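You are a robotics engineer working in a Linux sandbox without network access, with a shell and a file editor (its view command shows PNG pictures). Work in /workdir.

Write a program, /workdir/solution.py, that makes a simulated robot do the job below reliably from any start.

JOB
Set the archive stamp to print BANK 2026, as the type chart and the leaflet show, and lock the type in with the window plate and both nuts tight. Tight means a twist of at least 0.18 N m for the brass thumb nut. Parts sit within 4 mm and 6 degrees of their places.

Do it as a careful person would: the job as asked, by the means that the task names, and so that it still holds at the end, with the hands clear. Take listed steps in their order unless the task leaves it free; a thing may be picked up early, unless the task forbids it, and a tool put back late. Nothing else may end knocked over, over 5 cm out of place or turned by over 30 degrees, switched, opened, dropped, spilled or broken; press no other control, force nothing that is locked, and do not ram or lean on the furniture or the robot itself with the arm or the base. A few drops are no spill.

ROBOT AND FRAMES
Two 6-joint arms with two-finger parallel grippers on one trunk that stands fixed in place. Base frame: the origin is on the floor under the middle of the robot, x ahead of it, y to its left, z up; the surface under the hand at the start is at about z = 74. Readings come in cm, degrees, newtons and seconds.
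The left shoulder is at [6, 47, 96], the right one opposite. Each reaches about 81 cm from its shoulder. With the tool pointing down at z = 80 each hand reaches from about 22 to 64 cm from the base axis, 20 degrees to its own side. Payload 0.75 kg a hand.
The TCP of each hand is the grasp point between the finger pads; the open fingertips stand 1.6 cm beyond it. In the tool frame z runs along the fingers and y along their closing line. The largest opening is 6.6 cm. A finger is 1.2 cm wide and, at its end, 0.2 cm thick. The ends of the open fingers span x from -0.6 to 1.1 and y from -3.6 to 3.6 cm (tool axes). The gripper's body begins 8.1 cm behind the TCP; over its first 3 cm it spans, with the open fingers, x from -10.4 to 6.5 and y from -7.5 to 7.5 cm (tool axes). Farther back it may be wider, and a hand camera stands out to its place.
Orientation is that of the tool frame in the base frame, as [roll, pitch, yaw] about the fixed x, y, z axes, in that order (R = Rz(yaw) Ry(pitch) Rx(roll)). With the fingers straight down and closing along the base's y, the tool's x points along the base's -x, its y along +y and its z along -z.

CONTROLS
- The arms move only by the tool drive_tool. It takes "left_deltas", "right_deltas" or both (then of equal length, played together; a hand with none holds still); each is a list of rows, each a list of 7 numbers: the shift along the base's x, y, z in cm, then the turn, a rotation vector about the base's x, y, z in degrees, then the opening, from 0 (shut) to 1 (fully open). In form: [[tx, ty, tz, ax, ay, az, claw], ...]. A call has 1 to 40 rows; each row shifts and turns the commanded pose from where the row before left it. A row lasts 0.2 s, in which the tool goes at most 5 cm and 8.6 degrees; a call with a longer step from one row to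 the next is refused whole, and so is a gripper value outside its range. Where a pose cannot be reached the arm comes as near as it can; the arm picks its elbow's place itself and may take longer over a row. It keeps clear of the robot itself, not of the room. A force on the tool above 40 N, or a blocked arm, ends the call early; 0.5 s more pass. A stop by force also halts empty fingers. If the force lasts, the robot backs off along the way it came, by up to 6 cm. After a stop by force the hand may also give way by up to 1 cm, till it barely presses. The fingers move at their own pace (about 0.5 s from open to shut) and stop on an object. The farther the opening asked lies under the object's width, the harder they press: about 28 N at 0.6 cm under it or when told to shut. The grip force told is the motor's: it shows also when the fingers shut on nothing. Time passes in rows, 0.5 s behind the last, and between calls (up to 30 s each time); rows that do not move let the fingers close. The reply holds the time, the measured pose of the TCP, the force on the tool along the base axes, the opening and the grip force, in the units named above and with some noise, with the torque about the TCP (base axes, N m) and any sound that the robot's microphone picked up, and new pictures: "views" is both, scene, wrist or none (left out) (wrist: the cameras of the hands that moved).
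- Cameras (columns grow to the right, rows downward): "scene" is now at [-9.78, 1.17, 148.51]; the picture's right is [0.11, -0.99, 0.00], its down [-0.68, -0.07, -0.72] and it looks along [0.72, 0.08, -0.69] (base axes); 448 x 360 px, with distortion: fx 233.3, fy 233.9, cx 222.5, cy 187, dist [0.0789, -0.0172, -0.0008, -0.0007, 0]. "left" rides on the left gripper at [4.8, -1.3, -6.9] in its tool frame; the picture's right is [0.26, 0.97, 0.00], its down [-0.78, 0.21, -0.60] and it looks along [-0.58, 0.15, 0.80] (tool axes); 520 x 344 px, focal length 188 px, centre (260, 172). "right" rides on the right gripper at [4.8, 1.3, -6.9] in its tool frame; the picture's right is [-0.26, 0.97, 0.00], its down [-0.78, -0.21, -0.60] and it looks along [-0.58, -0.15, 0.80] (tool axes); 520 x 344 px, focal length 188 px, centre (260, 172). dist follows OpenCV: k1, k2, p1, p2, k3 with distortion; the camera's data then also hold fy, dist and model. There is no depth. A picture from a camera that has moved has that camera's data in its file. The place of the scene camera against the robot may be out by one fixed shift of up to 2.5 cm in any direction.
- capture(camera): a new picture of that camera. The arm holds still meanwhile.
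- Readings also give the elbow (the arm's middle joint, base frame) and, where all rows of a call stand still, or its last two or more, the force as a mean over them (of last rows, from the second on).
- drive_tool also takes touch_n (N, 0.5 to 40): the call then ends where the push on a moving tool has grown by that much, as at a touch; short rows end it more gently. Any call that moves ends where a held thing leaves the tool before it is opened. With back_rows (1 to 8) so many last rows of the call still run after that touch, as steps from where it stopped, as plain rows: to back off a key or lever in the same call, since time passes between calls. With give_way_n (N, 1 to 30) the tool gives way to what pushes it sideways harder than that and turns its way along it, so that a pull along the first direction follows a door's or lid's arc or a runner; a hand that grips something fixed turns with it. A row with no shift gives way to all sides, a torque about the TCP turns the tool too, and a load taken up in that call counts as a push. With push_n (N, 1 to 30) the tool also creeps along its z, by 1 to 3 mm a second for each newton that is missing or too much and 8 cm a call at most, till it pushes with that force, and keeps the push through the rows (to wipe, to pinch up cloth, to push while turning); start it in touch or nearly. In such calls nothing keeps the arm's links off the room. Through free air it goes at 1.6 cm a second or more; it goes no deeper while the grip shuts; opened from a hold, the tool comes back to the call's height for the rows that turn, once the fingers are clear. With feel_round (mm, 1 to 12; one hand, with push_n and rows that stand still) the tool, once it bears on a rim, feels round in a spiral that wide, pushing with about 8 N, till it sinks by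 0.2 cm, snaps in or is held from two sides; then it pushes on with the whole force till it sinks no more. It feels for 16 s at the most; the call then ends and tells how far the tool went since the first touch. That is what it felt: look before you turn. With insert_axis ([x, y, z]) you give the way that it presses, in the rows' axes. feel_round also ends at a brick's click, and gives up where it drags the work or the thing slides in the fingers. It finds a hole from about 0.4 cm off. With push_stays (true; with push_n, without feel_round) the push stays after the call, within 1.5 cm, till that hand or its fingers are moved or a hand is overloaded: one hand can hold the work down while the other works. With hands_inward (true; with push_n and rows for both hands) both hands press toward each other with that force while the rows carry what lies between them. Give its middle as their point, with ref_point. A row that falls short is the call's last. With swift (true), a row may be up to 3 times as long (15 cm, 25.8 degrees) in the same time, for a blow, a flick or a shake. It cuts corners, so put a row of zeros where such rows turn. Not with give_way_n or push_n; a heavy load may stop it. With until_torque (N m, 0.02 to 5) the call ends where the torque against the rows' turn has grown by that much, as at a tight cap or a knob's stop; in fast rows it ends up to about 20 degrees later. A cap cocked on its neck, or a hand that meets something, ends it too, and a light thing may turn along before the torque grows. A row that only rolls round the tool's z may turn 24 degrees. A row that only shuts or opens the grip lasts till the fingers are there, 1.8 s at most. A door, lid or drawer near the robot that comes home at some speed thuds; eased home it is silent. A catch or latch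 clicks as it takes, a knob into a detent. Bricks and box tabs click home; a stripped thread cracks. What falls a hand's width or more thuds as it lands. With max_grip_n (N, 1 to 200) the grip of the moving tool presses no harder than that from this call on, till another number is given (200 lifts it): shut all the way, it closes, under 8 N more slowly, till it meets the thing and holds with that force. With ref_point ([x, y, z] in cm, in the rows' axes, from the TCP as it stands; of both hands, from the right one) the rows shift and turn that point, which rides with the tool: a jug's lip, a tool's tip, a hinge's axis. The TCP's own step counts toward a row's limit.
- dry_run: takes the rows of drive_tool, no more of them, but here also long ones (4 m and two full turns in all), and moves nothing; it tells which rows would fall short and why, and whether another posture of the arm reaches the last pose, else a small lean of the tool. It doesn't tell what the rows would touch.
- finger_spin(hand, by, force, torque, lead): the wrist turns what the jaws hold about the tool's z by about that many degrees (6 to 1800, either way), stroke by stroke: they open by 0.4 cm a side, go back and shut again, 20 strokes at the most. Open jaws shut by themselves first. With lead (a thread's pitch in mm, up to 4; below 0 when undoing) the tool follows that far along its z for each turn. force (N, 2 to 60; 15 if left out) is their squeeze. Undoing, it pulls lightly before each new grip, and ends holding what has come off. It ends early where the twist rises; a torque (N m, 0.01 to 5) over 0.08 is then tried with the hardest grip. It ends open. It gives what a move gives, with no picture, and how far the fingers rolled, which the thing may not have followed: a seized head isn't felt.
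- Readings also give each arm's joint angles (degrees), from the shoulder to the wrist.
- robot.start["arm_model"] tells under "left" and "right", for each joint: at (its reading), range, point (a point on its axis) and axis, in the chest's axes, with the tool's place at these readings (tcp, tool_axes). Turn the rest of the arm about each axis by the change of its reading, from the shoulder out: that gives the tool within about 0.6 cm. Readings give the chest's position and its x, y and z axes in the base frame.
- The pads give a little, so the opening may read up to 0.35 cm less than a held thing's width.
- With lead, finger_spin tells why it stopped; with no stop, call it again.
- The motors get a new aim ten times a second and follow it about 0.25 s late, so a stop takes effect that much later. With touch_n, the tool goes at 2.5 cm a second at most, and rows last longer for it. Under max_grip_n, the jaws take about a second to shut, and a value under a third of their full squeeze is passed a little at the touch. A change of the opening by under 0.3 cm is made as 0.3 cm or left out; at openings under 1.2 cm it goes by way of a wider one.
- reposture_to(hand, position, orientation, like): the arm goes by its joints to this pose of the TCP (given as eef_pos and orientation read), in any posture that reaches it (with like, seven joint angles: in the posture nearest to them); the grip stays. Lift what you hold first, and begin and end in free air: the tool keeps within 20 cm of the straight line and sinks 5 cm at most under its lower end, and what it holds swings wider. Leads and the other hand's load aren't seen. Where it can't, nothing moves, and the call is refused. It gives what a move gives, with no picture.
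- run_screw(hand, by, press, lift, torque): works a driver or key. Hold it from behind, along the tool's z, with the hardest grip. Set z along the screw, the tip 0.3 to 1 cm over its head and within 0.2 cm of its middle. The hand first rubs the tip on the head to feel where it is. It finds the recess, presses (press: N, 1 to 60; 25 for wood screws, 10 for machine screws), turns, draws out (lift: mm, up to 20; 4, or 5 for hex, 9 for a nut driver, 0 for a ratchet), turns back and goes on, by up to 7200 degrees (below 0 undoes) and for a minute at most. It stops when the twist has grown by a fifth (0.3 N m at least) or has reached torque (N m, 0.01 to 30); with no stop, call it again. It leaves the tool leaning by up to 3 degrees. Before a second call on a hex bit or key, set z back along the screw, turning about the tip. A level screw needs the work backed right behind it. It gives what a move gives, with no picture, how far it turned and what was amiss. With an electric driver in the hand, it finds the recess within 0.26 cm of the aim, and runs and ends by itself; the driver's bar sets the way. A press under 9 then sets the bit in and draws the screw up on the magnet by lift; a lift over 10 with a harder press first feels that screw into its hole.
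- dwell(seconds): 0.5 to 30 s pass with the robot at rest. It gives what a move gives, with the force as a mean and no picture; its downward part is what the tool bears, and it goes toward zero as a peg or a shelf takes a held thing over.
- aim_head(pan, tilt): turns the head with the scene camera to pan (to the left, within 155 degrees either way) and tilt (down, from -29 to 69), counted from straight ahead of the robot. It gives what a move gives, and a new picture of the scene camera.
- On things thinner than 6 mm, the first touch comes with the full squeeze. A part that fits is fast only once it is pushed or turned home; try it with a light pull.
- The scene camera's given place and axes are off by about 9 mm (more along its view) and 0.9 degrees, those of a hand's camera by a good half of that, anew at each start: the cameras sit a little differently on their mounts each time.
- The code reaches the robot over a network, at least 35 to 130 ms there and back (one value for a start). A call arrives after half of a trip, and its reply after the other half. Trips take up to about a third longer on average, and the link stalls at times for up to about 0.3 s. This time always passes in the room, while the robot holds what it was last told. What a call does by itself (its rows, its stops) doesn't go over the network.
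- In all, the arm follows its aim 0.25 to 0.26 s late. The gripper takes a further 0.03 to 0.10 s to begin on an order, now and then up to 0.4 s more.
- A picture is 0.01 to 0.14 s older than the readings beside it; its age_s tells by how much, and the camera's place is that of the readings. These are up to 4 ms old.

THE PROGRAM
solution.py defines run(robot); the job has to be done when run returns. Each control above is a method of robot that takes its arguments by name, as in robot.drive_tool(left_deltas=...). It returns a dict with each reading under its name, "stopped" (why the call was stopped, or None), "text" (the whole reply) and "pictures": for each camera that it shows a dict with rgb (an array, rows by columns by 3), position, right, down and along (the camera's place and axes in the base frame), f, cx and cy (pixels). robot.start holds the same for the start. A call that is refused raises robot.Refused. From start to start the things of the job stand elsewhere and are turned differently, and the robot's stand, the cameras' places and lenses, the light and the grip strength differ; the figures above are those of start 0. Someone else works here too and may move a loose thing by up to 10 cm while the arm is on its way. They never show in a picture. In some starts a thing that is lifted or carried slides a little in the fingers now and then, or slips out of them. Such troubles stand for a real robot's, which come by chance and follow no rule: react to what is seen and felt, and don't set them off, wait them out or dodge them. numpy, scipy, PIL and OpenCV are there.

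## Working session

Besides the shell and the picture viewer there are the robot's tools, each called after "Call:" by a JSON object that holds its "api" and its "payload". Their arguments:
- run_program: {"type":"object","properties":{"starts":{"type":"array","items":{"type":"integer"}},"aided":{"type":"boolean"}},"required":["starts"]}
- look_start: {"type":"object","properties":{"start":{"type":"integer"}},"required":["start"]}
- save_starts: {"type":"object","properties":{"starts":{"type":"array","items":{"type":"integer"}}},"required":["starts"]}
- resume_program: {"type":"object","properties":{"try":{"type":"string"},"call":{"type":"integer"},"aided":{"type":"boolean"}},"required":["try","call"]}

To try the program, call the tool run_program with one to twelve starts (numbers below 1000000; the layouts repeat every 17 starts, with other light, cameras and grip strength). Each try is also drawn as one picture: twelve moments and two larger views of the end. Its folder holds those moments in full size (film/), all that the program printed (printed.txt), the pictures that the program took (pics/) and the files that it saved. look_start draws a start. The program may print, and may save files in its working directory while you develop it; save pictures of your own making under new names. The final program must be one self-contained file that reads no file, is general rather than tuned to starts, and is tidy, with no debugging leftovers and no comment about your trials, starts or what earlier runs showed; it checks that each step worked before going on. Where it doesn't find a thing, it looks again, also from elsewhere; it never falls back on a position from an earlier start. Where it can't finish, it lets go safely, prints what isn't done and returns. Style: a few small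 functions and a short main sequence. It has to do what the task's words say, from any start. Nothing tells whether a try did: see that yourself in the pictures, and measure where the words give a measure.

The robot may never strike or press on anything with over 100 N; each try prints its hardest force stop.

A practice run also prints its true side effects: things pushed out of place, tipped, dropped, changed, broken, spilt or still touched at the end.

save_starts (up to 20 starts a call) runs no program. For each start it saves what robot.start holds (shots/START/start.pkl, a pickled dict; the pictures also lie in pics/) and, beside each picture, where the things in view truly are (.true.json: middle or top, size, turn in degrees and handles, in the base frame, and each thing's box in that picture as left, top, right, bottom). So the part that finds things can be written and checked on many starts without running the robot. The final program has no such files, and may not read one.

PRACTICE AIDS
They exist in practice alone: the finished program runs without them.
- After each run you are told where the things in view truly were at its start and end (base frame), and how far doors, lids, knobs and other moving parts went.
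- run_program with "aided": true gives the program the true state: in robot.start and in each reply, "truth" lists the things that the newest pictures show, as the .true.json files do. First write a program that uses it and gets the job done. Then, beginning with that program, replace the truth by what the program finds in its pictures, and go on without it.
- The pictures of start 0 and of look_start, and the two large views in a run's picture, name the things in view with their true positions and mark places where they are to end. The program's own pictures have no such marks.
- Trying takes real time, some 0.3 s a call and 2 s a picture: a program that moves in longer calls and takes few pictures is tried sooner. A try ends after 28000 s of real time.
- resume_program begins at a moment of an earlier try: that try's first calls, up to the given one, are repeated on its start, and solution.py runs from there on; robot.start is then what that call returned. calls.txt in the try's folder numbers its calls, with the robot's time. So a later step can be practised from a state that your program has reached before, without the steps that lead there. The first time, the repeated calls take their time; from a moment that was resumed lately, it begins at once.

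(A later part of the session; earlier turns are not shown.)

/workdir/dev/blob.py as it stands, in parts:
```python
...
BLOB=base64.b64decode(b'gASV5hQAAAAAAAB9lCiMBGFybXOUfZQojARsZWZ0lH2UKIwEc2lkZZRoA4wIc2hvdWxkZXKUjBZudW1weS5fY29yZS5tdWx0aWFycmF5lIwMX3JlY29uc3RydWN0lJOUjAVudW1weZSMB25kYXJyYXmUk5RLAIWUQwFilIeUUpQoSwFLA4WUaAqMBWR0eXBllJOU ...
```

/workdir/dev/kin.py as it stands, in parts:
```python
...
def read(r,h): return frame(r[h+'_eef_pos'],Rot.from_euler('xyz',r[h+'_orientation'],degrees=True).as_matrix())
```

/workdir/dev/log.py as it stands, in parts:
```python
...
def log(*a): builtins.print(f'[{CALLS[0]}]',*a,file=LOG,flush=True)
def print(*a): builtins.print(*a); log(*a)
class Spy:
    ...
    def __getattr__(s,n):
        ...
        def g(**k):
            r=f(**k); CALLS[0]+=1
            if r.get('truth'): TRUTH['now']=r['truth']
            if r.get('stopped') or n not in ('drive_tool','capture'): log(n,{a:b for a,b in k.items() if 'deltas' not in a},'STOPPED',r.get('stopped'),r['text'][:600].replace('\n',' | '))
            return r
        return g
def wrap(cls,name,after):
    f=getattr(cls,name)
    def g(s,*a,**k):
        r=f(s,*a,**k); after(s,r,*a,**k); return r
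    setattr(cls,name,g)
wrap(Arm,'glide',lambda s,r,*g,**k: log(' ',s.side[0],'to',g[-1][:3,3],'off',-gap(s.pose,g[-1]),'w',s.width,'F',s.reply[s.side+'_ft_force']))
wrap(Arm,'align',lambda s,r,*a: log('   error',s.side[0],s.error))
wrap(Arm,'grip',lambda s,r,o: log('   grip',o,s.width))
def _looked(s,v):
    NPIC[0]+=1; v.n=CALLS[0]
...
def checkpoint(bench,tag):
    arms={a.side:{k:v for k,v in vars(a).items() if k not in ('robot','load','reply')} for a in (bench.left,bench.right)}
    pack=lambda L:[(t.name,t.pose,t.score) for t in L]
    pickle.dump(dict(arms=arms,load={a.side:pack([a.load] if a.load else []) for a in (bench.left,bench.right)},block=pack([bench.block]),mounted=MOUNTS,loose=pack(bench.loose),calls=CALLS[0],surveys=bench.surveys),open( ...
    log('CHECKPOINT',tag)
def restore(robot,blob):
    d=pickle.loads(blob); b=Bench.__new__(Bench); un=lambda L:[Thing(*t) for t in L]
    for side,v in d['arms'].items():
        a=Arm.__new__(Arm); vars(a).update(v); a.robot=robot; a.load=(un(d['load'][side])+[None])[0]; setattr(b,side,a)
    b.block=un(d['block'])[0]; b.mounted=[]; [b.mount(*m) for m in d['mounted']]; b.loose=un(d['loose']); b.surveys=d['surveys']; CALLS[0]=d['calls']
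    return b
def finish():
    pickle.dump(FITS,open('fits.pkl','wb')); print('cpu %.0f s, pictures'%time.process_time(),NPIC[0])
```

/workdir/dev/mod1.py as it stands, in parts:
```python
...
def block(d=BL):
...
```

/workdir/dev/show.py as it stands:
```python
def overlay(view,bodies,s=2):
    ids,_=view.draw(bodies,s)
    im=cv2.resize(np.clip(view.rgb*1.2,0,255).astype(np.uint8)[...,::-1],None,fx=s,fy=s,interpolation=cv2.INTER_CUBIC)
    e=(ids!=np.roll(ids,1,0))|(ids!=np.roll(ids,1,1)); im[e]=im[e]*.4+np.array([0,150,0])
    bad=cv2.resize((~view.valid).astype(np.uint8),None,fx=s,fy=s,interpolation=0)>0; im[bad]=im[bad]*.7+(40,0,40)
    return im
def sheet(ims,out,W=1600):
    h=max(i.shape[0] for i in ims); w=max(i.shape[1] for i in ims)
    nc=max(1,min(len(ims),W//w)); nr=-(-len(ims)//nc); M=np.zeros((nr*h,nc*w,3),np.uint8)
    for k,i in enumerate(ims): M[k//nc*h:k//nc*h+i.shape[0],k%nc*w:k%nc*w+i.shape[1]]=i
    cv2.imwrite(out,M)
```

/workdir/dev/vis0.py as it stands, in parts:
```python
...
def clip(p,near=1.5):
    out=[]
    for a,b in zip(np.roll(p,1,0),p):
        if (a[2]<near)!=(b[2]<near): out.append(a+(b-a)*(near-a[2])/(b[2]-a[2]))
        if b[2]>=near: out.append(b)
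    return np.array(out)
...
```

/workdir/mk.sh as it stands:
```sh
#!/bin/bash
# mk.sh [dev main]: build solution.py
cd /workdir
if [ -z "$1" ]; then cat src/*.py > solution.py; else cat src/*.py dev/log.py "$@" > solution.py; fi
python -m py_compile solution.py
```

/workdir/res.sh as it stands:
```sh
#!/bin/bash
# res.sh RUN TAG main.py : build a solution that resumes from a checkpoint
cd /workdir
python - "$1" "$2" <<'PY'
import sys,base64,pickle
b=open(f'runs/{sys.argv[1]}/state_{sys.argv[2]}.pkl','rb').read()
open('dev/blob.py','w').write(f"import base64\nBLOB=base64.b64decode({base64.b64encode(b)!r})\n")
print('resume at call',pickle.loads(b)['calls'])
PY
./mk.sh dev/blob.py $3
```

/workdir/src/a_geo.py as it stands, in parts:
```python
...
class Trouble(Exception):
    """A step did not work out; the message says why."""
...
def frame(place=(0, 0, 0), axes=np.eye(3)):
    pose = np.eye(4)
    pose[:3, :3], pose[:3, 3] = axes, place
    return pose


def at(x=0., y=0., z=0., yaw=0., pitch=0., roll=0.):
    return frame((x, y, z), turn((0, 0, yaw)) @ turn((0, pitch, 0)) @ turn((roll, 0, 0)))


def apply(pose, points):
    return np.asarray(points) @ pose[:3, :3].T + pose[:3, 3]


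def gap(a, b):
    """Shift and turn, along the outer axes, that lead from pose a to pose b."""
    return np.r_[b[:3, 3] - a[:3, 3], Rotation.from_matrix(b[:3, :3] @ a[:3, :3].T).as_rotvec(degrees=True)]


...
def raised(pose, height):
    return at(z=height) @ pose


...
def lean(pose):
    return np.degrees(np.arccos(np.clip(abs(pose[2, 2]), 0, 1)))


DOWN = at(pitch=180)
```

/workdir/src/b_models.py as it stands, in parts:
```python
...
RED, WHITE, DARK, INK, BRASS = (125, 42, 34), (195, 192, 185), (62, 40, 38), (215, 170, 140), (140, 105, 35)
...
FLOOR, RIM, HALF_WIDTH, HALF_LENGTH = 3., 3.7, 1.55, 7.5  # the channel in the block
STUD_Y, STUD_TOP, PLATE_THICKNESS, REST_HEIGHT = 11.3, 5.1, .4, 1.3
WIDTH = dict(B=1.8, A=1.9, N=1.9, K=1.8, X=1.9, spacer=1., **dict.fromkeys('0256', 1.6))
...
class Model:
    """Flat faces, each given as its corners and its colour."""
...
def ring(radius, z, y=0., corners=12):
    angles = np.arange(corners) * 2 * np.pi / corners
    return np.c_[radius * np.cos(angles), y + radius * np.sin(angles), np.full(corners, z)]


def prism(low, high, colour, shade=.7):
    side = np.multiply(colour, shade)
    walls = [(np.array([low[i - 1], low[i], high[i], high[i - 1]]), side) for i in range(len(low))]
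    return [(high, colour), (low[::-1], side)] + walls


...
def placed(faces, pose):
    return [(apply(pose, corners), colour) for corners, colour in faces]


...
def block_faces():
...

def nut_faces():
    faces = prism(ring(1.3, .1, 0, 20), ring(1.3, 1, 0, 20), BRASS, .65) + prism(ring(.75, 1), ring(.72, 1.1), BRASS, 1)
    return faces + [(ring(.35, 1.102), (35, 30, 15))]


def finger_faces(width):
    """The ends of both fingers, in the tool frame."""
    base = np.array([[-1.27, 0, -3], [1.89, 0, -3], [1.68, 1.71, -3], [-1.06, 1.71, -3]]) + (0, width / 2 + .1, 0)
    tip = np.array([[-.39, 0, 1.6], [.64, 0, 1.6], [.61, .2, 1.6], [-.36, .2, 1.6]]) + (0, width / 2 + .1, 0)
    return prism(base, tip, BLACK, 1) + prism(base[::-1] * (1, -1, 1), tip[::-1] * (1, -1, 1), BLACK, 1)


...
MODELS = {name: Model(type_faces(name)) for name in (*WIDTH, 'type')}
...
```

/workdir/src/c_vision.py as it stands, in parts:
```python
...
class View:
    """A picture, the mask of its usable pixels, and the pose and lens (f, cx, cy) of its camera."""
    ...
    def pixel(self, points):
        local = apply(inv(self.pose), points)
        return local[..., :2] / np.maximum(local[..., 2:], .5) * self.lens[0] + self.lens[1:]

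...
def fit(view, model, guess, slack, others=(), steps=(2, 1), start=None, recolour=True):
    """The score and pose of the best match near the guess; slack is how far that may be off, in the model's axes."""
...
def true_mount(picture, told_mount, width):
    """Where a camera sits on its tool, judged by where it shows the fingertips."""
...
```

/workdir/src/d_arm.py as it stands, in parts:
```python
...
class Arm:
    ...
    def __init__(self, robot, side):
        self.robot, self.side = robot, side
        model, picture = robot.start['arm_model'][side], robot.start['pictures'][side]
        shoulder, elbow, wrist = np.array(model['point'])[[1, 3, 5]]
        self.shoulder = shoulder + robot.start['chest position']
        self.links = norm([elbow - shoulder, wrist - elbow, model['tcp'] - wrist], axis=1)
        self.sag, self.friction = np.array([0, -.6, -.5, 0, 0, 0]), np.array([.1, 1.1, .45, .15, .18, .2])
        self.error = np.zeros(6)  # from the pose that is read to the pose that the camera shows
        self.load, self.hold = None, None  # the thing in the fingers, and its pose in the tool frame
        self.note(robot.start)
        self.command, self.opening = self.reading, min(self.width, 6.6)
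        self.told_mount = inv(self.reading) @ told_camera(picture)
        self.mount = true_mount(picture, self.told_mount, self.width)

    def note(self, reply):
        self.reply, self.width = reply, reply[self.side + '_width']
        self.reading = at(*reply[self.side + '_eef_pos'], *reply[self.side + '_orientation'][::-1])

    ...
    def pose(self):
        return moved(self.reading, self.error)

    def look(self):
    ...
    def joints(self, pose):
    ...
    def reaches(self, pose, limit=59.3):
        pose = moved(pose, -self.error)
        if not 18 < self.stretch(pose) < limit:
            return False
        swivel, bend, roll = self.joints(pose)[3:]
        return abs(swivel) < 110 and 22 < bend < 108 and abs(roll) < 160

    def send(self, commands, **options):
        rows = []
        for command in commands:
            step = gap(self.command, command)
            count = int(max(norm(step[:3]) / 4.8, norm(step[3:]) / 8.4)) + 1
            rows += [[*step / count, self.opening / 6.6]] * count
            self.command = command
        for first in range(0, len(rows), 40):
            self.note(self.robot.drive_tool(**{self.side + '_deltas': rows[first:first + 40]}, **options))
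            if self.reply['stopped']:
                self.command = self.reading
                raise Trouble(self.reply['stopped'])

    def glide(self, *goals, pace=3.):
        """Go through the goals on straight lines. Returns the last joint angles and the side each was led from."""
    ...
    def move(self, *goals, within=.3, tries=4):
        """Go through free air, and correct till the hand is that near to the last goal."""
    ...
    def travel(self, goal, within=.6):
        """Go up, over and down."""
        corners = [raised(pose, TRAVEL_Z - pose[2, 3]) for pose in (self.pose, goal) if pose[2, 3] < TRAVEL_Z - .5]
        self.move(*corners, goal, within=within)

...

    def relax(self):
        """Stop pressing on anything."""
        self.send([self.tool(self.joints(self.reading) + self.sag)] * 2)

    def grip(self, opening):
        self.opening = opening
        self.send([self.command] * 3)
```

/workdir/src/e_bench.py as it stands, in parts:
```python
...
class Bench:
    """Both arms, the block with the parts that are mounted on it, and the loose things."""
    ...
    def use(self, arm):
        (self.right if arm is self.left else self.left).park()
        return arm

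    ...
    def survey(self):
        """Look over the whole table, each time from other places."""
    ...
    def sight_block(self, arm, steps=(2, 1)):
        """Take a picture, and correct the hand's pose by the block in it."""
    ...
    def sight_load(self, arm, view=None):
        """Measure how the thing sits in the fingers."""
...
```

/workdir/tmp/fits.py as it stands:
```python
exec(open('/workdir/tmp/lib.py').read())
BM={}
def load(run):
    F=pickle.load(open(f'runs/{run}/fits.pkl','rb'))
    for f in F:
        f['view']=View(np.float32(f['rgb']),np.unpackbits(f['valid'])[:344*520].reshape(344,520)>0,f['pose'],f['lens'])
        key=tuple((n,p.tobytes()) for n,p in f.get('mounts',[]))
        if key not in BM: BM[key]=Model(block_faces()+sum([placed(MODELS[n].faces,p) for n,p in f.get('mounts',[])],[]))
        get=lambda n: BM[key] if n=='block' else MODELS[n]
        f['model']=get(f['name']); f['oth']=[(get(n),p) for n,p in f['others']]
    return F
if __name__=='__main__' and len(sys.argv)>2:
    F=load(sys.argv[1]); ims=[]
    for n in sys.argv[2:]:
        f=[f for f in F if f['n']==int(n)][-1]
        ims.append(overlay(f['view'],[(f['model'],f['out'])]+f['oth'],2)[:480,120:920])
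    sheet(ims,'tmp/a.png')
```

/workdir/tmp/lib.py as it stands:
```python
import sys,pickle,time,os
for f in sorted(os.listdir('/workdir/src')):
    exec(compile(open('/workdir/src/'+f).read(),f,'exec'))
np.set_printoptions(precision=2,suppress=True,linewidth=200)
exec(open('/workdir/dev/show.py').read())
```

```bash
cd /workdir && cat > dev/r4.py <<'EOF'
def roll(arm, angle, pace=23.5, **options):
    count = int(abs(angle) / pace) + 1
    before=arm.joints(arm.reading)[5]; aim=arm.command
    r=arm.robot.drive_tool(**{arm.side + '_deltas': [[0, 0, 0, *arm.command[:3, 2] * angle / count, arm.opening / 6.6]] * count}, **options)
    arm.note(r)
    arm.command = aim @ at(yaw=angle)
    print('roll %.0f -> %.1f (%.0f)'%(before,arm.joints(arm.reading)[5],arm.joints(arm.command)[5]),'Tz',r[arm.side+'_torque'][2],'w',arm.width,(inv(STUD)@arm.pose)[:3,3],'t',r['time'],str(r['stopped'])[:50])
    if r['stopped']:
        if 'left the tool' in r['stopped'] or 'limit' in r['stopped']: raise Trouble(r['stopped'])
        sync(arm,aim@at(yaw=arm.joints(arm.reading)[5]-arm.joints(aim)[5]))
    return r['stopped']
def sync(arm,pose):
    arm.note(arm.robot.reposture_to(hand=arm.side,position=list(pose[:3,3]),orientation=list(Rotation.from_matrix(pose[:3,:3]).as_euler('xyz',degrees=True)),like=arm.reply[arm.side+'_joint angles']))
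    arm.command=pose
def truth(arm):
    arm.look()
    t=min((t for t in TRUTH['now'] if 'nut' in t['name']),key=lambda t:abs(t['centre'][1]-21)); print('   true',t['centre'],t['yaw'],t['tilt'],t['foot_top_z'])
def run(robot):
    global STUD
    robot=Spy(robot)
    try:
        bench=restore(robot,BLOB); arm=bench.left; side=1
        STUD=stud = bench.block.pose @ at(0, side * STUD_Y, STUD_TOP)
        def nut(x,y,z):
            axes = (at(yaw=-90*side) @ DOWN)[:3,:3]
            return frame(apply(stud,(x,y,z)) - axes @ arm.hold[:3,3], axes)
        arm.move(nut(0,0,3),within=1); sync(arm,arm.reading)
        arm.move(nut(0,5,6),within=.2); arm.move(nut(0,0,2.5),within=.2); print(arm.sag,arm.friction)
        bench.sight_load(arm, bench.sight_block(arm))
        arm.move(nut(0,0,.4),within=.15)
        bench.sight_load(arm, bench.sight_block(arm)); print((inv(stud)@arm.pose@arm.hold)[:3,3]); truth(arm)
        arm.glide(nut(0,0,-1.1),pace=.5); print((inv(stud)@arm.pose@arm.hold)[:3,3]); truth(arm)
        checkpoint(bench,'on')
        for k in range(3):
            roll(arm,30,8,until_torque=.15); truth(arm)
        for k in range(3):
            arm.grip(3.6); truth(arm)
            roll(arm,-150-arm.joints(arm.reading)[5]); arm.grip(0)
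            for j in range(3):
                st=roll(arm,100,12,until_torque=.15); truth(arm)
                if st: break
    except Exception: print(traceback.format_exc())
    finish()
EOF
./res.sh 014_start1 over1 dev/r4.py
```

```text
resume at call 383
```

Call:
{"api": "resume_program", "payload": {"try": "014_start1", "call": 383, "aided": true}}

```text
start 1: the program ran to its end; ended at 611 s after 48 calls; force stops 0; side effects: stamp nut is still touched; picture: runs/017_start1/film.png
truly, at the start (base frame, cm): letter b type middle [47.7, 35.8, 75.3], turned -91.0 degrees; letter a type middle [33.2, -3.8, 75.3], turned -100.0 degrees; letter n type middle [48.7, 46.7, 75.3], turned -67.0 degrees; letter k type middle [56.9, -23.4, 75.3], turned -55.0 degrees; type spacer middle [44.8, 31.9, 75.0], turned -102.0 degrees; figure two type middle [55.4, -3.1, 75.3], turned -77.0 degrees; figure nought type middle [37.2, 25.3, 75.3], turned -75.0 degrees; figure two type middle [42.4, 47.1, 75.3], turned -81.0 degrees; figure six type middle [41.2, -12.6, 75.3], turned -79.0 degrees; window plate middle [56.0, 35.7, 75.5], turned -89.0 degrees; brass thumb nut middle [60.6, 1.9, 74.5], turned 121.0 degrees; brass thumb nut middle [57.7, -12.1, 74.5], turned 94.0 degrees; figure five type middle [43.0, 36.5, 75.3], turned -86.0 degrees; plate rest middle [56.0, 35.7, 74.6], turned -89.0 degrees; stamp block middle [45.0, 10.0, 76.6], turned -90.0 degrees; letter x type middle [49.0, -16.5, 75.3], turned -97.0 degrees
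truly, at the end (base frame, cm): letter b type middle [44.9, 3.3, 78.3], turned -90.0 degrees; letter a type middle [44.9, 5.2, 78.3], turned -90.0 degrees; letter n type middle [44.9, 7.1, 78.3], turned -90.0 degrees; letter k type middle [44.9, 8.9, 78.3], turned -90.0 degrees; type spacer middle [44.9, 10.3, 78.0], turned -90.0 degrees; figure two type middle [44.9, 14.8, 78.3], turned -90.0 degrees; figure nought type middle [44.9, 13.2, 78.3], turned -90.0 degrees; figure two type middle [44.9, 11.6, 78.3], turned -90.0 degrees; figure six type middle [44.9, 16.4, 78.3], turned -90.0 degrees; window plate middle [44.9, 9.9, 78.0], turned -90.0 degrees; brass thumb nut middle [44.9, 21.2, 79.1], turned 136.0 degrees; brass thumb nut middle [57.7, -12.1, 74.5], turned 94.0 degrees; stamp block middle [44.9, 9.9, 76.6], turned -90.0 degrees; figure five type middle [43.0, 36.5, 75.3], turned -86.0 degrees; plate rest middle [56.0, 35.7, 74.6], turned -89.0 degrees; leaflet middle [79.7, 37.9, 87.3], turned -79.0 degrees
[-0.05 -1.33 -0.46 0.31 0.04 -0.25] [0.14 1.26 0.48 0.38 0.43 0.25]
[-0.03 -0.27 0.25]
   true [44.9, 21.1, 80.3] 36.0 4 [79.7, 81.0]
[0.06 -0.15 -0.78]
   true [45.0, 21.2, 79.3] 43.0 0 [78.8, 79.9]
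roll 57 -> 86.2 (87) Tz 0.16 w 2.43 [-0.08 -0.20 1.35] t 563.4 None
   true [45.1, 21.2, 79.3] 15.0 0 [78.8, 79.9]
roll 86 -> 116.4 (117) Tz 0.19 w 2.43 [-0.27 -0.02 1.18] t 564.8 None
   true [45.1, 21.2, 79.3] -14.0 0 [78.8, 79.9]
roll 116 -> 146.9 (147) Tz 0.03 w 2.43 [-0.28 0.22 1.12] t 566.2 None
   true [45.1, 21.2, 79.3] -44.0 0 [78.7, 79.9]
   true [45.1, 21.2, 79.3] -44.0 0 [78.8, 79.9]
roll 147 -> -148.5 (-150) Tz 0.0 w 3.62 [-0.18 0.06 0.81] t 571.7 None
roll -149 -> -49.7 (-50) Tz 0.12 w 2.43 [-0.08 0.25 0.76] t 575.8 None
   true [44.9, 21.3, 79.3] -144.0 0 [78.7, 79.8]
roll -50 -> 50.1 (50) Tz 0.03 w 2.43 [-0.01 0.32 0.73] t 578.2 None
   true [45.0, 21.2, 79.2] 116.0 0 [78.7, 79.8]
roll 50 -> 149.8 (150) Tz 0.03 w 2.43 [0.00 0.25 0.71] t 580.6 None
   true [44.9, 21.2, 79.2] 16.0 0 [78.7, 79.8]
   true [44.9, 21.2, 79.2] 15.0 0 [78.7, 79.8]
roll 150 -> -148.6 (-149) Tz -0.02 w 3.62 [-0.06 0.11 0.66] t 585.7 None
roll -149 -> -49.9 (-49) Tz 0.05 w 2.43 [-0.07 0.20 0.63] t 589.4 None
   true [45.0, 21.2, 79.2] -84.0 0 [78.6, 79.7]
roll -50 -> 50.3 (51) Tz -0.03 w 2.43 [0.02 0.35 0.59] t 592.6 None
   true [45.0, 21.2, 79.2] 176.0 0 [78.6, 79.7]
roll 50 -> 150.1 (151) Tz 0.08 w 2.43 [0.07 0.26 0.57] t 595.4 None
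   true [44.9, 21.2, 79.1] 76.0 0 [78.6, 79.7]
   true [44.9, 21.2, 79.1] 76.0 0 [78.6, 79.7]
roll 150 -> -148.7 (-149) Tz 0.03 w 3.62 [-0.14 0.12 0.55] t 600.9 None
roll -149 -> -49.9 (-49) Tz 0.04 w 2.43 [-0.09 0.23 0.50] t 605.0 None
   true [44.9, 21.3, 79.1] -24.0 0 [78.6, 79.7]
roll -50 -> 50.1 (51) Tz 0.1 w 2.43 [-0.04 0.33 0.48] t 608.6 None
   true [44.9, 21.2, 79.1] -124.0 0 [78.5, 79.6]
roll 50 -> 149.9 (151) Tz 0.08 w 2.43 [0.02 0.30 0.45] t 611.0 None
   true [44.9, 21.2, 79.1] 136.0 0 [78.5, 79.6]
cpu 2 s, pictures 19
```

```bash
cd /workdir && R=$(ls runs | tail -1); cat runs/$R/printed.txt
```

```text
[-0.05 -1.33 -0.46 0.31 0.04 -0.25] [0.14 1.26 0.48 0.38 0.43 0.25]
[-0.03 -0.27 0.25]
   true [44.9, 21.1, 80.3] 36.0 4 [79.7, 81.0]
[0.06 -0.15 -0.78]
   true [45.0, 21.2, 79.3] 43.0 0 [78.8, 79.9]
roll 57 -> 86.2 (87) Tz 0.16 w 2.43 [-0.08 -0.20 1.35] t 563.4 None
   true [45.1, 21.2, 79.3] 15.0 0 [78.8, 79.9]
roll 86 -> 116.4 (117) Tz 0.19 w 2.43 [-0.27 -0.02 1.18] t 564.8 None
   true [45.1, 21.2, 79.3] -14.0 0 [78.8, 79.9]
roll 116 -> 146.9 (147) Tz 0.03 w 2.43 [-0.28 0.22 1.12] t 566.2 None
   true [45.1, 21.2, 79.3] -44.0 0 [78.7, 79.9]
   true [45.1, 21.2, 79.3] -44.0 0 [78.8, 79.9]
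roll 147 -> -148.5 (-150) Tz 0.0 w 3.62 [-0.18 0.06 0.81] t 571.7 None
roll -149 -> -49.7 (-50) Tz 0.12 w 2.43 [-0.08 0.25 0.76] t 575.8 None
   true [44.9, 21.3, 79.3] -144.0 0 [78.7, 79.8]
roll -50 -> 50.1 (50) Tz 0.03 w 2.43 [-0.01 0.32 0.73] t 578.2 None
   true [45.0, 21.2, 79.2] 116.0 0 [78.7, 79.8]
roll 50 -> 149.8 (150) Tz 0.03 w 2.43 [0.00 0.25 0.71] t 580.6 None
   true [44.9, 21.2, 79.2] 16.0 0 [78.7, 79.8]
   true [44.9, 21.2, 79.2] 15.0 0 [78.7, 79.8]
roll 150 -> -148.6 (-149) Tz -0.02 w 3.62 [-0.06 0.11 0.66] t 585.7 None
roll -149 -> -49.9 (-49) Tz 0.05 w 2.43 [-0.07 0.20 0.63] t 589.4 None
   true [45.0, 21.2, 79.2] -84.0 0 [78.6, 79.7]
roll -50 -> 50.3 (51) Tz -0.03 w 2.43 [0.02 0.35 0.59] t 592.6 None
   true [45.0, 21.2, 79.2] 176.0 0 [78.6, 79.7]
roll 50 -> 150.1 (151) Tz 0.08 w 2.43 [0.07 0.26 0.57] t 595.4 None
   true [44.9, 21.2, 79.1] 76.0 0 [78.6, 79.7]
   true [44.9, 21.2, 79.1] 76.0 0 [78.6, 79.7]
roll 150 -> -148.7 (-149) Tz 0.03 w 3.62 [-0.14 0.12 0.55] t 600.9 None
roll -149 -> -49.9 (-49) Tz 0.04 w 2.43 [-0.09 0.23 0.50] t 605.0 None
   true [44.9, 21.3, 79.1] -24.0 0 [78.6, 79.7]
roll -50 -> 50.1 (51) Tz 0.1 w 2.43 [-0.04 0.33 0.48] t 608.6 None
   true [44.9, 21.2, 79.1] -124.0 0 [78.5, 79.6]
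roll 50 -> 149.9 (151) Tz 0.08 w 2.43 [0.02 0.30 0.45] t 611.0 None
   true [44.9, 21.2, 79.1] 136.0 0 [78.5, 79.6]
cpu 2 s, pictures 19
```

```bash
cd /workdir && cat > tmp/n1.py <<'EOF'
exec(open('tmp/fits.py').read().split('if __name__')[0])
F=load('014_start1'); V=[]
for n in (394,396,398,400,386,392):
    f=[f for f in F if f['n']==n and f['name']=='block'][0]; v=f['view']
    sc,p=fit(v,f['model'],f['out'],(.6,.6,.6,1,1,1),[(MODELS['nut'],f['out']@at(0,STUD_Y,4.77))],(2,1))
    V.append((v,p,f['model']))
def nutm(r,z0,z1,hub,shade=.65):
    faces = prism(ring(r, z0, 0, 20), ring(r, z1, 0, 20), BRASS, shade) + prism(ring(hub, z1), ring(hub-.03, 1.1), BRASS, .7)
    return Model(faces + [(ring(.32, 1.102), (35, 30, 15))])
for par in ((1.3,.1,1,.75),(1.25,.1,1,.75),(1.25,.05,1.05,.75),(1.22,.05,1.05,.72),(1.25,.05,1.07,.72),(1.25,0,1.07,.72),(1.28,0,1.07,.72),(1.25,.15,1.07,.72)):
    m=nutm(*par); out=[]
    for v,p,b in V:
        g=p@at(0,STUD_Y,4.77)
        sc,q=fit(v,m,g,(.5,.5,.5,.5,.5,.1),[(b,p)],(2,1)); out.append(np.r_[sc,gap(g,q)[:3]])
    out=np.array(out); print(par,out.mean(0),'z',out[:,3])
ims=[]
for v,p,b in V[:4]:
    g=p@at(0,STUD_Y,4.77)
    u0,v0=np.int32(v.pixel(g[:3,3]+(0,0,.5))-40)
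    c=View(v.rgb[v0:v0+80,u0:u0+80],v.valid[v0:v0+80,u0:u0+80],v.pose,v.lens-(0,u0,v0))
    ims+=[cv2.resize(np.uint8(np.clip(c.rgb,0,255))[...,::-1],None,fx=5,fy=5,interpolation=cv2.INTER_CUBIC),overlay(c,[(nutm(1.25,.05,1.07,.72),g)],5)]
sheet(ims,'tmp/a.png')
EOF
python tmp/n1.py
```

```text
(1.3, 0.1, 1, 0.75) [ 0.76 -0.08  0.07 -0.08] z [-0.11 -0.03 -0.14 -0.11 -0.11 -0.01]
(1.25, 0.1, 1, 0.75) [0.78 0.05 0.06 0.2 ] z [0.2  0.26 0.16 0.18 0.15 0.24]
(1.25, 0.05, 1.05, 0.75) [0.79 0.05 0.04 0.13] z [0.16 0.21 0.13 0.14 0.04 0.12]
(1.22, 0.05, 1.05, 0.72) [0.8  0.12 0.04 0.31] z [0.35 0.39 0.31 0.3  0.19 0.29]
(1.25, 0.05, 1.07, 0.72) [0.79 0.05 0.04 0.11] z [ 0.15  0.19  0.11  0.11 -0.    0.08]
(1.25, 0, 1.07, 0.72) [0.78 0.05 0.03 0.1 ] z [ 0.15  0.19  0.11  0.11 -0.02  0.07]
(1.28, 0, 1.07, 0.72) [ 0.77 -0.02  0.04 -0.07] z [-0.04  0.01 -0.07 -0.06 -0.18 -0.08]
(1.25, 0.15, 1.07, 0.72) [0.8  0.05 0.04 0.12] z [0.15 0.19 0.11 0.12 0.03 0.11]
```

View /workdir/tmp/a.png

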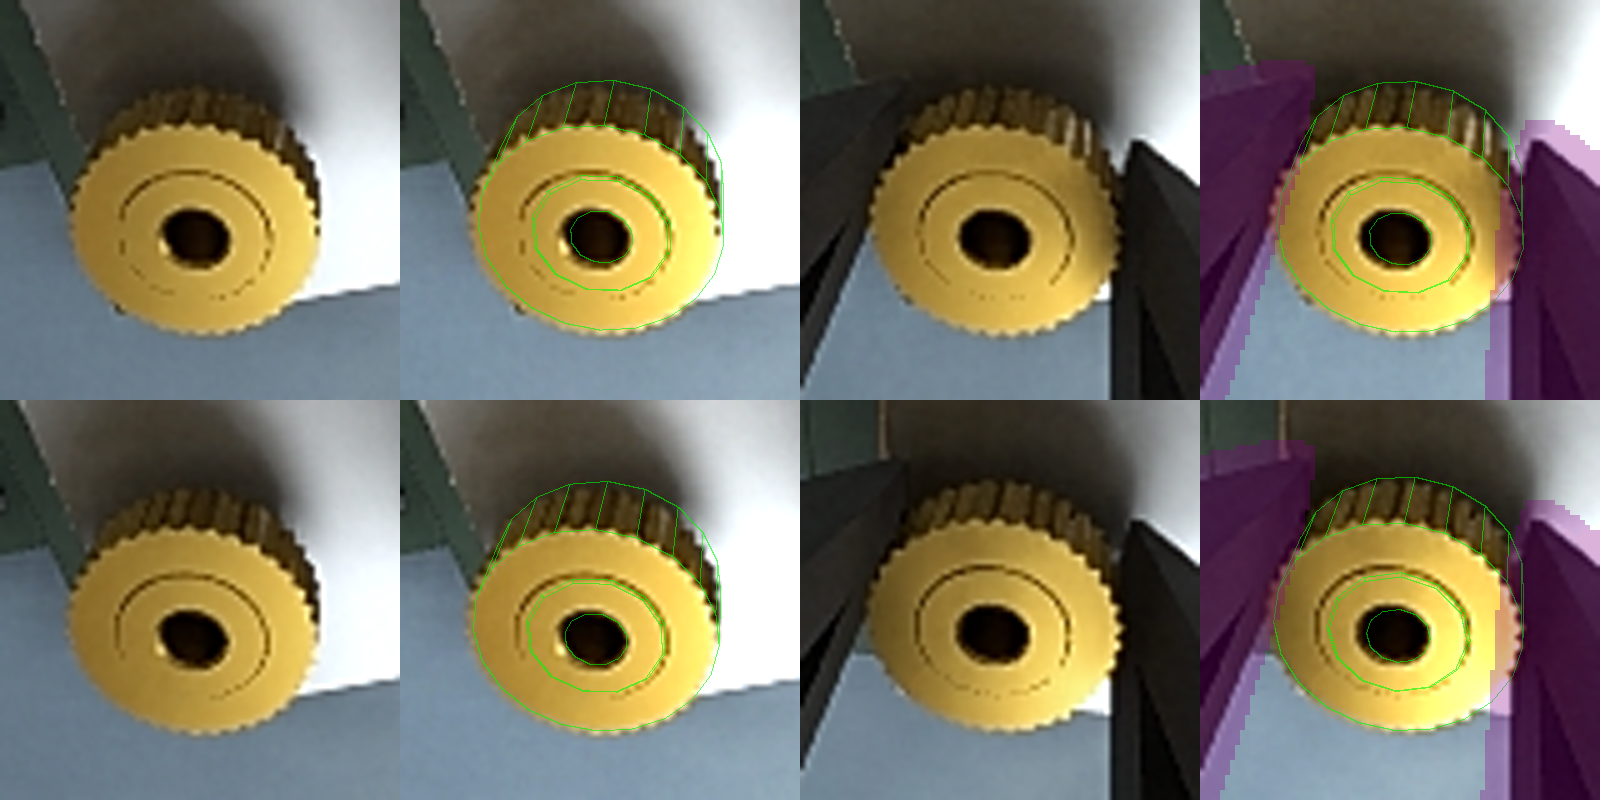

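```bash
cd /workdir && python - <<'EOF'
s=open('src/b_models.py').read()
a=s.index('def nut_faces'); b=s.index('def finger_faces')
s=s[:a]+'''def nut_faces():
    faces = prism(ring(1.27, .15, 0, 20), ring(1.27, 1.07, 0, 20), BRASS, .6) + prism(ring(.8, 1.07), ring(.77, 1.1), BRASS)
    return faces + [(ring(.35, 1.102), (35, 30, 15))]


'''+s[b:]
s=s.replace("STUD_Y, STUD_TOP, PLATE_THICKNESS, REST_HEIGHT = 11.3, 5.1, .4, 1.3","STUD_Y, STUD_TOP, PLATE_SEAT, PLATE_THICKNESS, REST_HEIGHT = 11.3, 5.1, 3.77, .4, 1.3")
open('src/b_models.py','w').write(s)
EOF
cat > tmp/n2.py <<'EOF'
exec(open('tmp/fits.py').read().split('if __name__')[0])
F=load('014_start1')
for pz in (3.7,3.78):
  for sl in ((.3,.3,1),(1,1,1),(3,3,3)):
    out=[]
    for n in (386,392,394,396,398,400):
        f=[f for f in F if f['n']==n and f['name']=='block'][0]; v=f['view']
        bm=Model(block_faces()+sum([placed(MODELS[k].faces,p if k!='plate' else at(z=pz)) for k,p in f['mounts']],[]))
        sc,p=fit(v,bm,f['guess'],(.6,.6,.6)+sl,[(MODELS['nut'],f['out']@at(0,STUD_Y,4.77))],(2,1,1))
        g=p@at(0,STUD_Y,4.77)
        s2,q=fit(v,MODELS['nut'],g,(.5,.5,.5,.5,.5,.1),[(bm,p)],(2,1)); out.append(np.r_[sc,s2,gap(g,q)[:3],gap(f['out'],p)[3:]])
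    out=np.array(out); print(pz,sl,out[:2].mean(0),out[2:].mean(0))
for f in F:
    if f['n'] in (386,392) and f['name']=='nut': print(f['n'],[np.array(x).shape for x in (f['out'],)],f['out'][:3,3],f['view'].pose[:3,3],[ff['out'][:3,3] for ff in F if ff['n']==f['n'] and ff['name']=='block'],[ff['view'].pose[:3,3] for ff in F if ff['n']==f['n'] and ff['name']=='block'])
EOF
python tmp/n2.py
```

```text
3.7 (0.3, 0.3, 1) [ 0.84  0.75 -0.04  0.04 -0.09 -0.01  0.02  0.  ] [ 0.84  0.88 -0.01  0.05 -0.01 -0.    0.02 -0.01]
3.7 (1, 1, 1) [ 0.84  0.75 -0.04  0.04 -0.09 -0.01  0.    0.  ] [ 0.84  0.88 -0.01  0.05 -0.01  0.02  0.04 -0.02]
3.7 (3, 3, 3) [ 0.84  0.75 -0.04  0.04 -0.09 -0.01 -0.    0.  ] [ 0.84  0.88 -0.01  0.05 -0.01  0.02  0.05 -0.02]
3.78 (0.3, 0.3, 1) [ 0.84  0.75 -0.03  0.04 -0.09 -0.01  0.07  0.02] [ 0.82  0.87  0.01  0.03  0.02 -0.05 -0.71  0.01]
3.78 (1, 1, 1) [ 0.84  0.75 -0.03  0.04 -0.09 -0.01  0.06  0.02] [ 0.82  0.87 -0.    0.03  0.01 -0.   -0.75 -0.03]
3.78 (3, 3, 3) [ 0.84  0.75 -0.03  0.04 -0.09 -0.01  0.06  0.02] [ 0.82  0.87 -0.    0.03  0.01 -0.   -0.76 -0.03]
386 [(4, 4)] [45.45 21.14 78.46] [45.08 26.37 88.39] [array([45.1 , 10.02, 73.97])] [array([45.07, 26.41, 88.37])]
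392 [(4, 4)] [45.4  21.14 78.51] [45.1  26.45 88.43] [array([45.08,  9.96, 73.98])] [array([45.08, 26.43, 88.4 ])]
```

```bash
cd /workdir && python - <<'EOF'
s=open('dev/r4.py').read()
a=s.index("        arm.move(nut(0,0,3),within=1)"); b=s.index("    except Exception")
s=s[:a]+'''        roll(arm,165-arm.joints(arm.command)[5],12,until_torque=.15)
        arm.glide(raised(arm.pose,1.2)); print('pull',(inv(STUD)@arm.pose)[:3,3]); truth(arm); arm.relax()
        for k in range(9):
            arm.grip(3.6)
            roll(arm,-160-arm.joints(arm.command)[5]); arm.grip(0)
            st=roll(arm,320,23.5 if k<5 else 12,until_torque=.15); truth(arm)
            if st: break
        checkpoint(bench,'seat')
        arm.grip(3.6); roll(arm,-arm.joints(arm.command)[5]); arm.grip(0)
        for k in range(14):
            roll(arm,2 if k<8 else 5); truth(arm)
'''+s[b:]
s=s.replace("'t',r['time'],","'t',r['time'],r['text'].split('head pan')[1][18:120],")
open('dev/r4.py','w').write(s)
EOF
./res.sh 017_start1 on dev/r4.py
```

```text
resume at call 395
```

Call:
{"api": "resume_program", "payload": {"try": "017_start1", "call": 395, "aided": true}}

```text
start 1: the program ran to its end; ended at 598 s after 18 calls; force stops 0; side effects: none; picture: runs/018_start1/film.png
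truly, at the start (base frame, cm): letter b type middle [47.7, 35.8, 75.3], turned -91.0 degrees; letter a type middle [33.2, -3.8, 75.3], turned -100.0 degrees; letter n type middle [48.7, 46.7, 75.3], turned -67.0 degrees; letter k type middle [56.9, -23.4, 75.3], turned -55.0 degrees; type spacer middle [44.8, 31.9, 75.0], turned -102.0 degrees; figure two type middle [55.4, -3.1, 75.3], turned -77.0 degrees; figure nought type middle [37.2, 25.3, 75.3], turned -75.0 degrees; figure two type middle [42.4, 47.1, 75.3], turned -81.0 degrees; figure six type middle [41.2, -12.6, 75.3], turned -79.0 degrees; window plate middle [56.0, 35.7, 75.5], turned -89.0 degrees; brass thumb nut middle [60.6, 1.9, 74.5], turned 121.0 degrees; brass thumb nut middle [57.7, -12.1, 74.5], turned 94.0 degrees; figure five type middle [43.0, 36.5, 75.3], turned -86.0 degrees; plate rest middle [56.0, 35.7, 74.6], turned -89.0 degrees; stamp block middle [45.0, 10.0, 76.6], turned -90.0 degrees; letter x type middle [49.0, -16.5, 75.3], turned -97.0 degrees
truly, at the end (base frame, cm): letter b type middle [44.4, 3.3, 78.6], turned -90.0 degrees; letter a type middle [44.4, 5.2, 78.6], turned -90.0 degrees; letter n type middle [44.4, 7.1, 78.6], turned -90.0 degrees; letter k type middle [44.4, 8.9, 78.6], turned -90.0 degrees; type spacer middle [44.4, 10.3, 78.3], turned -90.0 degrees; figure two type middle [44.4, 14.8, 78.6], turned -90.0 degrees; figure nought type middle [44.4, 13.2, 78.6], turned -90.0 degrees; figure two type middle [44.4, 11.6, 78.6], turned -90.0 degrees; figure six type middle [44.4, 16.3, 78.6], turned -90.0 degrees; window plate middle [44.4, 9.8, 78.3], turned -90.0 degrees; brass thumb nut middle [44.3, 21.2, 79.4], turned -18.0 degrees; brass thumb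 nut middle [57.7, -12.1, 74.5], turned 94.0 degrees; stamp block middle [44.7, 9.9, 76.9], turned -90.0 degrees; figure five type middle [43.0, 36.5, 75.3], turned -86.0 degrees; plate rest middle [56.0, 35.7, 74.6], turned -89.0 degrees; leaflet middle [79.7, 37.9, 87.3], turned -79.0 degrees
roll 57 -> 164.5 (165) Tz 0.11 w 2.43 [-0.26 0.32 1.11] t 565.2 ] None
pull [-0.46 0.41 1.61]
   true [44.9, 21.3, 79.7] -62.0 1 [79.2, 80.3]
roll 165 -> -159.2 (-160) Tz 0.02 w 3.62 [-0.57 0.26 1.53] t 572.4 ] None
roll -160 -> 159.3 (160) Tz 0.09 w 2.43 [-0.33 0.41 1.66] t 577.9 ] None
   true [44.8, 21.4, 79.3] 93.0 2 [78.7, 79.9]
roll 160 -> -159.4 (-160) Tz -0.03 w 3.62 [-0.49 0.32 1.71] t 583.1 ] None
roll -160 -> 159.6 (160) Tz 0.07 w 2.43 [-0.37 0.43 1.75] t 588.6 ] None
   true [44.9, 21.4, 79.2] 124.0 1 [78.7, 79.8]
roll 160 -> -159.3 (-160) Tz -0.05 w 3.62 [-0.57 0.39 1.75] t 593.8 ] None
roll -160 -> 21.2 (160) Tz -0.04 w 0.0 [-0.26 0.30 2.24] t 598.5 ]
stopped in row 8 (left hand): the held thing left the tool; the commanded pose is now the measured o stopped in row 8 (left hand): the held thing left 
Traceback (most recent call last):
  File "solution.py", line 990, in run
    st=roll(arm,320,23.5 if k<5 else 12,until_torque=.15); truth(arm)
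  File "solution.py", line 967, in roll
    if 'left the tool' in r['stopped'] or 'limit' in r['stopped']: raise Trouble(r['stopped'])
                                                                   ^^^^^^^^^^^^^^^^^^^^^^^^^^^
<run_path>.Trouble: stopped in row 8 (left hand): the held thing left the tool; the commanded pose is now the measured one

cpu 1 s, pictures 3
```

```bash
cd /workdir && R=$(ls runs | tail -1); head -c 2600 runs/$R/printed.txt
```

```text
roll 57 -> 164.5 (165) Tz 0.11 w 2.43 [-0.26 0.32 1.11] t 565.2 ] None
pull [-0.46 0.41 1.61]
   true [44.9, 21.3, 79.7] -62.0 1 [79.2, 80.3]
roll 165 -> -159.2 (-160) Tz 0.02 w 3.62 [-0.57 0.26 1.53] t 572.4 ] None
roll -160 -> 159.3 (160) Tz 0.09 w 2.43 [-0.33 0.41 1.66] t 577.9 ] None
   true [44.8, 21.4, 79.3] 93.0 2 [78.7, 79.9]
roll 160 -> -159.4 (-160) Tz -0.03 w 3.62 [-0.49 0.32 1.71] t 583.1 ] None
roll -160 -> 159.6 (160) Tz 0.07 w 2.43 [-0.37 0.43 1.75] t 588.6 ] None
   true [44.9, 21.4, 79.2] 124.0 1 [78.7, 79.8]
roll 160 -> -159.3 (-160) Tz -0.05 w 3.62 [-0.57 0.39 1.75] t 593.8 ] None
roll -160 -> 21.2 (160) Tz -0.04 w 0.0 [-0.26 0.30 2.24] t 598.5 ]
stopped in row 8 (left hand): the held thing left the tool; the commanded pose is now the measured o stopped in row 8 (left hand): the held thing left 
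Traceback (most recent call last):
  File "solution.py", line 990, in run
    st=roll(arm,320,23.5 if k<5 else 12,until_torque=.15); truth(arm)
  File "solution.py", line 967, in roll
    if 'left the tool' in r['stopped'] or 'limit' in r['stopped']: raise Trouble(r['stopped'])
                                                                   ^^^^^^^^^^^^^^^^^^^^^^^^^^^
<run_path>.Trouble: stopped in row 8 (left hand): the held thing left the tool; the commanded pose is now the measured one

cpu 1 s, pictures 3
```

```bash
cd /workdir && python - <<'EOF'
s=open('src/d_arm.py').read()
s=s.replace("self.sag, self.friction = np.array([0, -.6, -.5, 0, 0, 0]), np.array([.1, 1.1, .45, .15, .18, .2])","self.sag, self.friction = np.array([0, -1.2, -.5, 0, 0, 0]), np.array([.1, 1.1, .45, .15, .18, .5])")
s=s.replace('''        self.command, self.opening = self.reading, min(self.width, 6.6)
''','''        self.opening = min(self.width, 6.6)
''')
s=s.replace('''        self.mount = true_mount(picture, self.told_mount, self.width)
''','''        self.mount = true_mount(picture, self.told_mount, self.width)
        self.aim(self.reading)
''')
s=s.replace('''    def send(self, commands, **options):''','''    def aim(self, command):
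        """Give the commanded pose outright, so that later steps count from a known one."""
        angles = Rotation.from_matrix(command[:3, :3]).as_euler('xyz', degrees=True)
        self.command = command
        self.note(self.robot.reposture_to(hand=self.side, position=list(command[:3, 3]), orientation=list(angles),
                                          like=self.reply[self.side + '_joint angles']))

    def send(self, commands, **options):''')
s=s.replace('''                self.command = self.reading
                raise Trouble(self.reply['stopped'])
''','''                reason = self.reply['stopped']
                self.aim(self.reading)
                raise Trouble(reason)
''')
s=s.replace('''    def relax(self):''','''    def roll(self, to, pace=23., **options):
        """Turn the last joint to that angle, or till a given torque. Returns the angle reached."""
        command, angle = self.command, to - self.joints(self.command)[5]
        count = int(abs(angle) / pace) + 1
        rows = [[0, 0, 0, *command[:3, 2] * angle / count, self.opening / 6.6]] * count
        self.note(self.robot.drive_tool(**{self.side + '_deltas': rows}, **options))
        self.command = command @ at(yaw=angle)
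        if self.reply['stopped']:
            self.aim(command @ at(yaw=self.joints(self.reading)[5] - self.joints(command)[5]))
        return self.joints(self.reading)[5]

    def relax(self):''')
open('src/d_arm.py','w').write(s)
s=open('dev/log.py').read()
s=s.replace("'F',s.reply[s.side+'_ft_force']))","'sag',s.sag,'fr',s.friction))")
s=s.replace("if r.get('stopped') or n not in ('drive_tool','capture'): log(n,{a:b for a,b in k.items() if 'deltas' not in a},'STOPPED',r.get('stopped'),r['text'][:600].replace('\\n',' | '))","if r.get('stopped') or 'sound' in r['text']: log(n,'STOPPED',r.get('stopped'),r['text'].split('head pan')[-1][18:300].replace('\\n',' | '))")
s=s.replace("def _looked","wrap(Arm,'roll',lambda s,r,to,*a,**k: log('   roll',to,k,'-> %.1f'%r,'Tz',s.reply[s.side+'_torque'][2],'w',s.width,s.pose[:3,3]))\ndef _looked")
open('dev/log.py','w').write(s)
EOF
cat > dev/r5.py <<'EOF'
def run(robot):
    robot=Spy(robot)
    try:
        bench=Bench(robot); bench.survey()
        for arm,side in ((bench.left,1),(bench.right,-1)):
            bench.use(arm); arm.opening=3.6
            stud=bench.block.pose@at(0,side*STUD_Y,STUD_TOP)
            bearing=np.degrees(np.arctan2(*(stud[:3,3]-arm.shoulder)[1::-1]))
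            def tool(z):
                for tilt in range(12):
                    t=at(*stud[:3,3]+(0,0,z),bearing,-tilt)@at(yaw=45)@DOWN
                    if arm.reaches(t,59.7): return t
            arm.travel(tool(5)); bench.sight_block(arm,(8,4,2,1)); arm.move(tool(2.3),within=.15); bench.sight_block(arm)
            A=[];B=[]
            for q in (-135,-45,45,135):
                arm.roll(q); v=arm.look(); sc,p=fit(v,bench.block.model,bench.block.pose,(.6,.6,.6,1,1,1),(),(4,2,1))
                d=apply(p,(0,side*STUD_Y,STUD_TOP))-stud[:3,3]
                print(arm.side,q,'%.2f'%sc,'stud seen off',d,'in tool',d@arm.pose[:3,:3],gap(bench.block.pose,p)[3:],'lean %.1f'%lean(arm.pose))
                A.append(d@arm.pose[:3,:3])
            print('  mean in tool',np.mean(A,0),'mount',gap(arm.told_mount,arm.mount))
            arm.roll(-45)
    except Exception: print(traceback.format_exc())
    finish()
EOF
./mk.sh dev/r5.py
```

```text
(no output)
```

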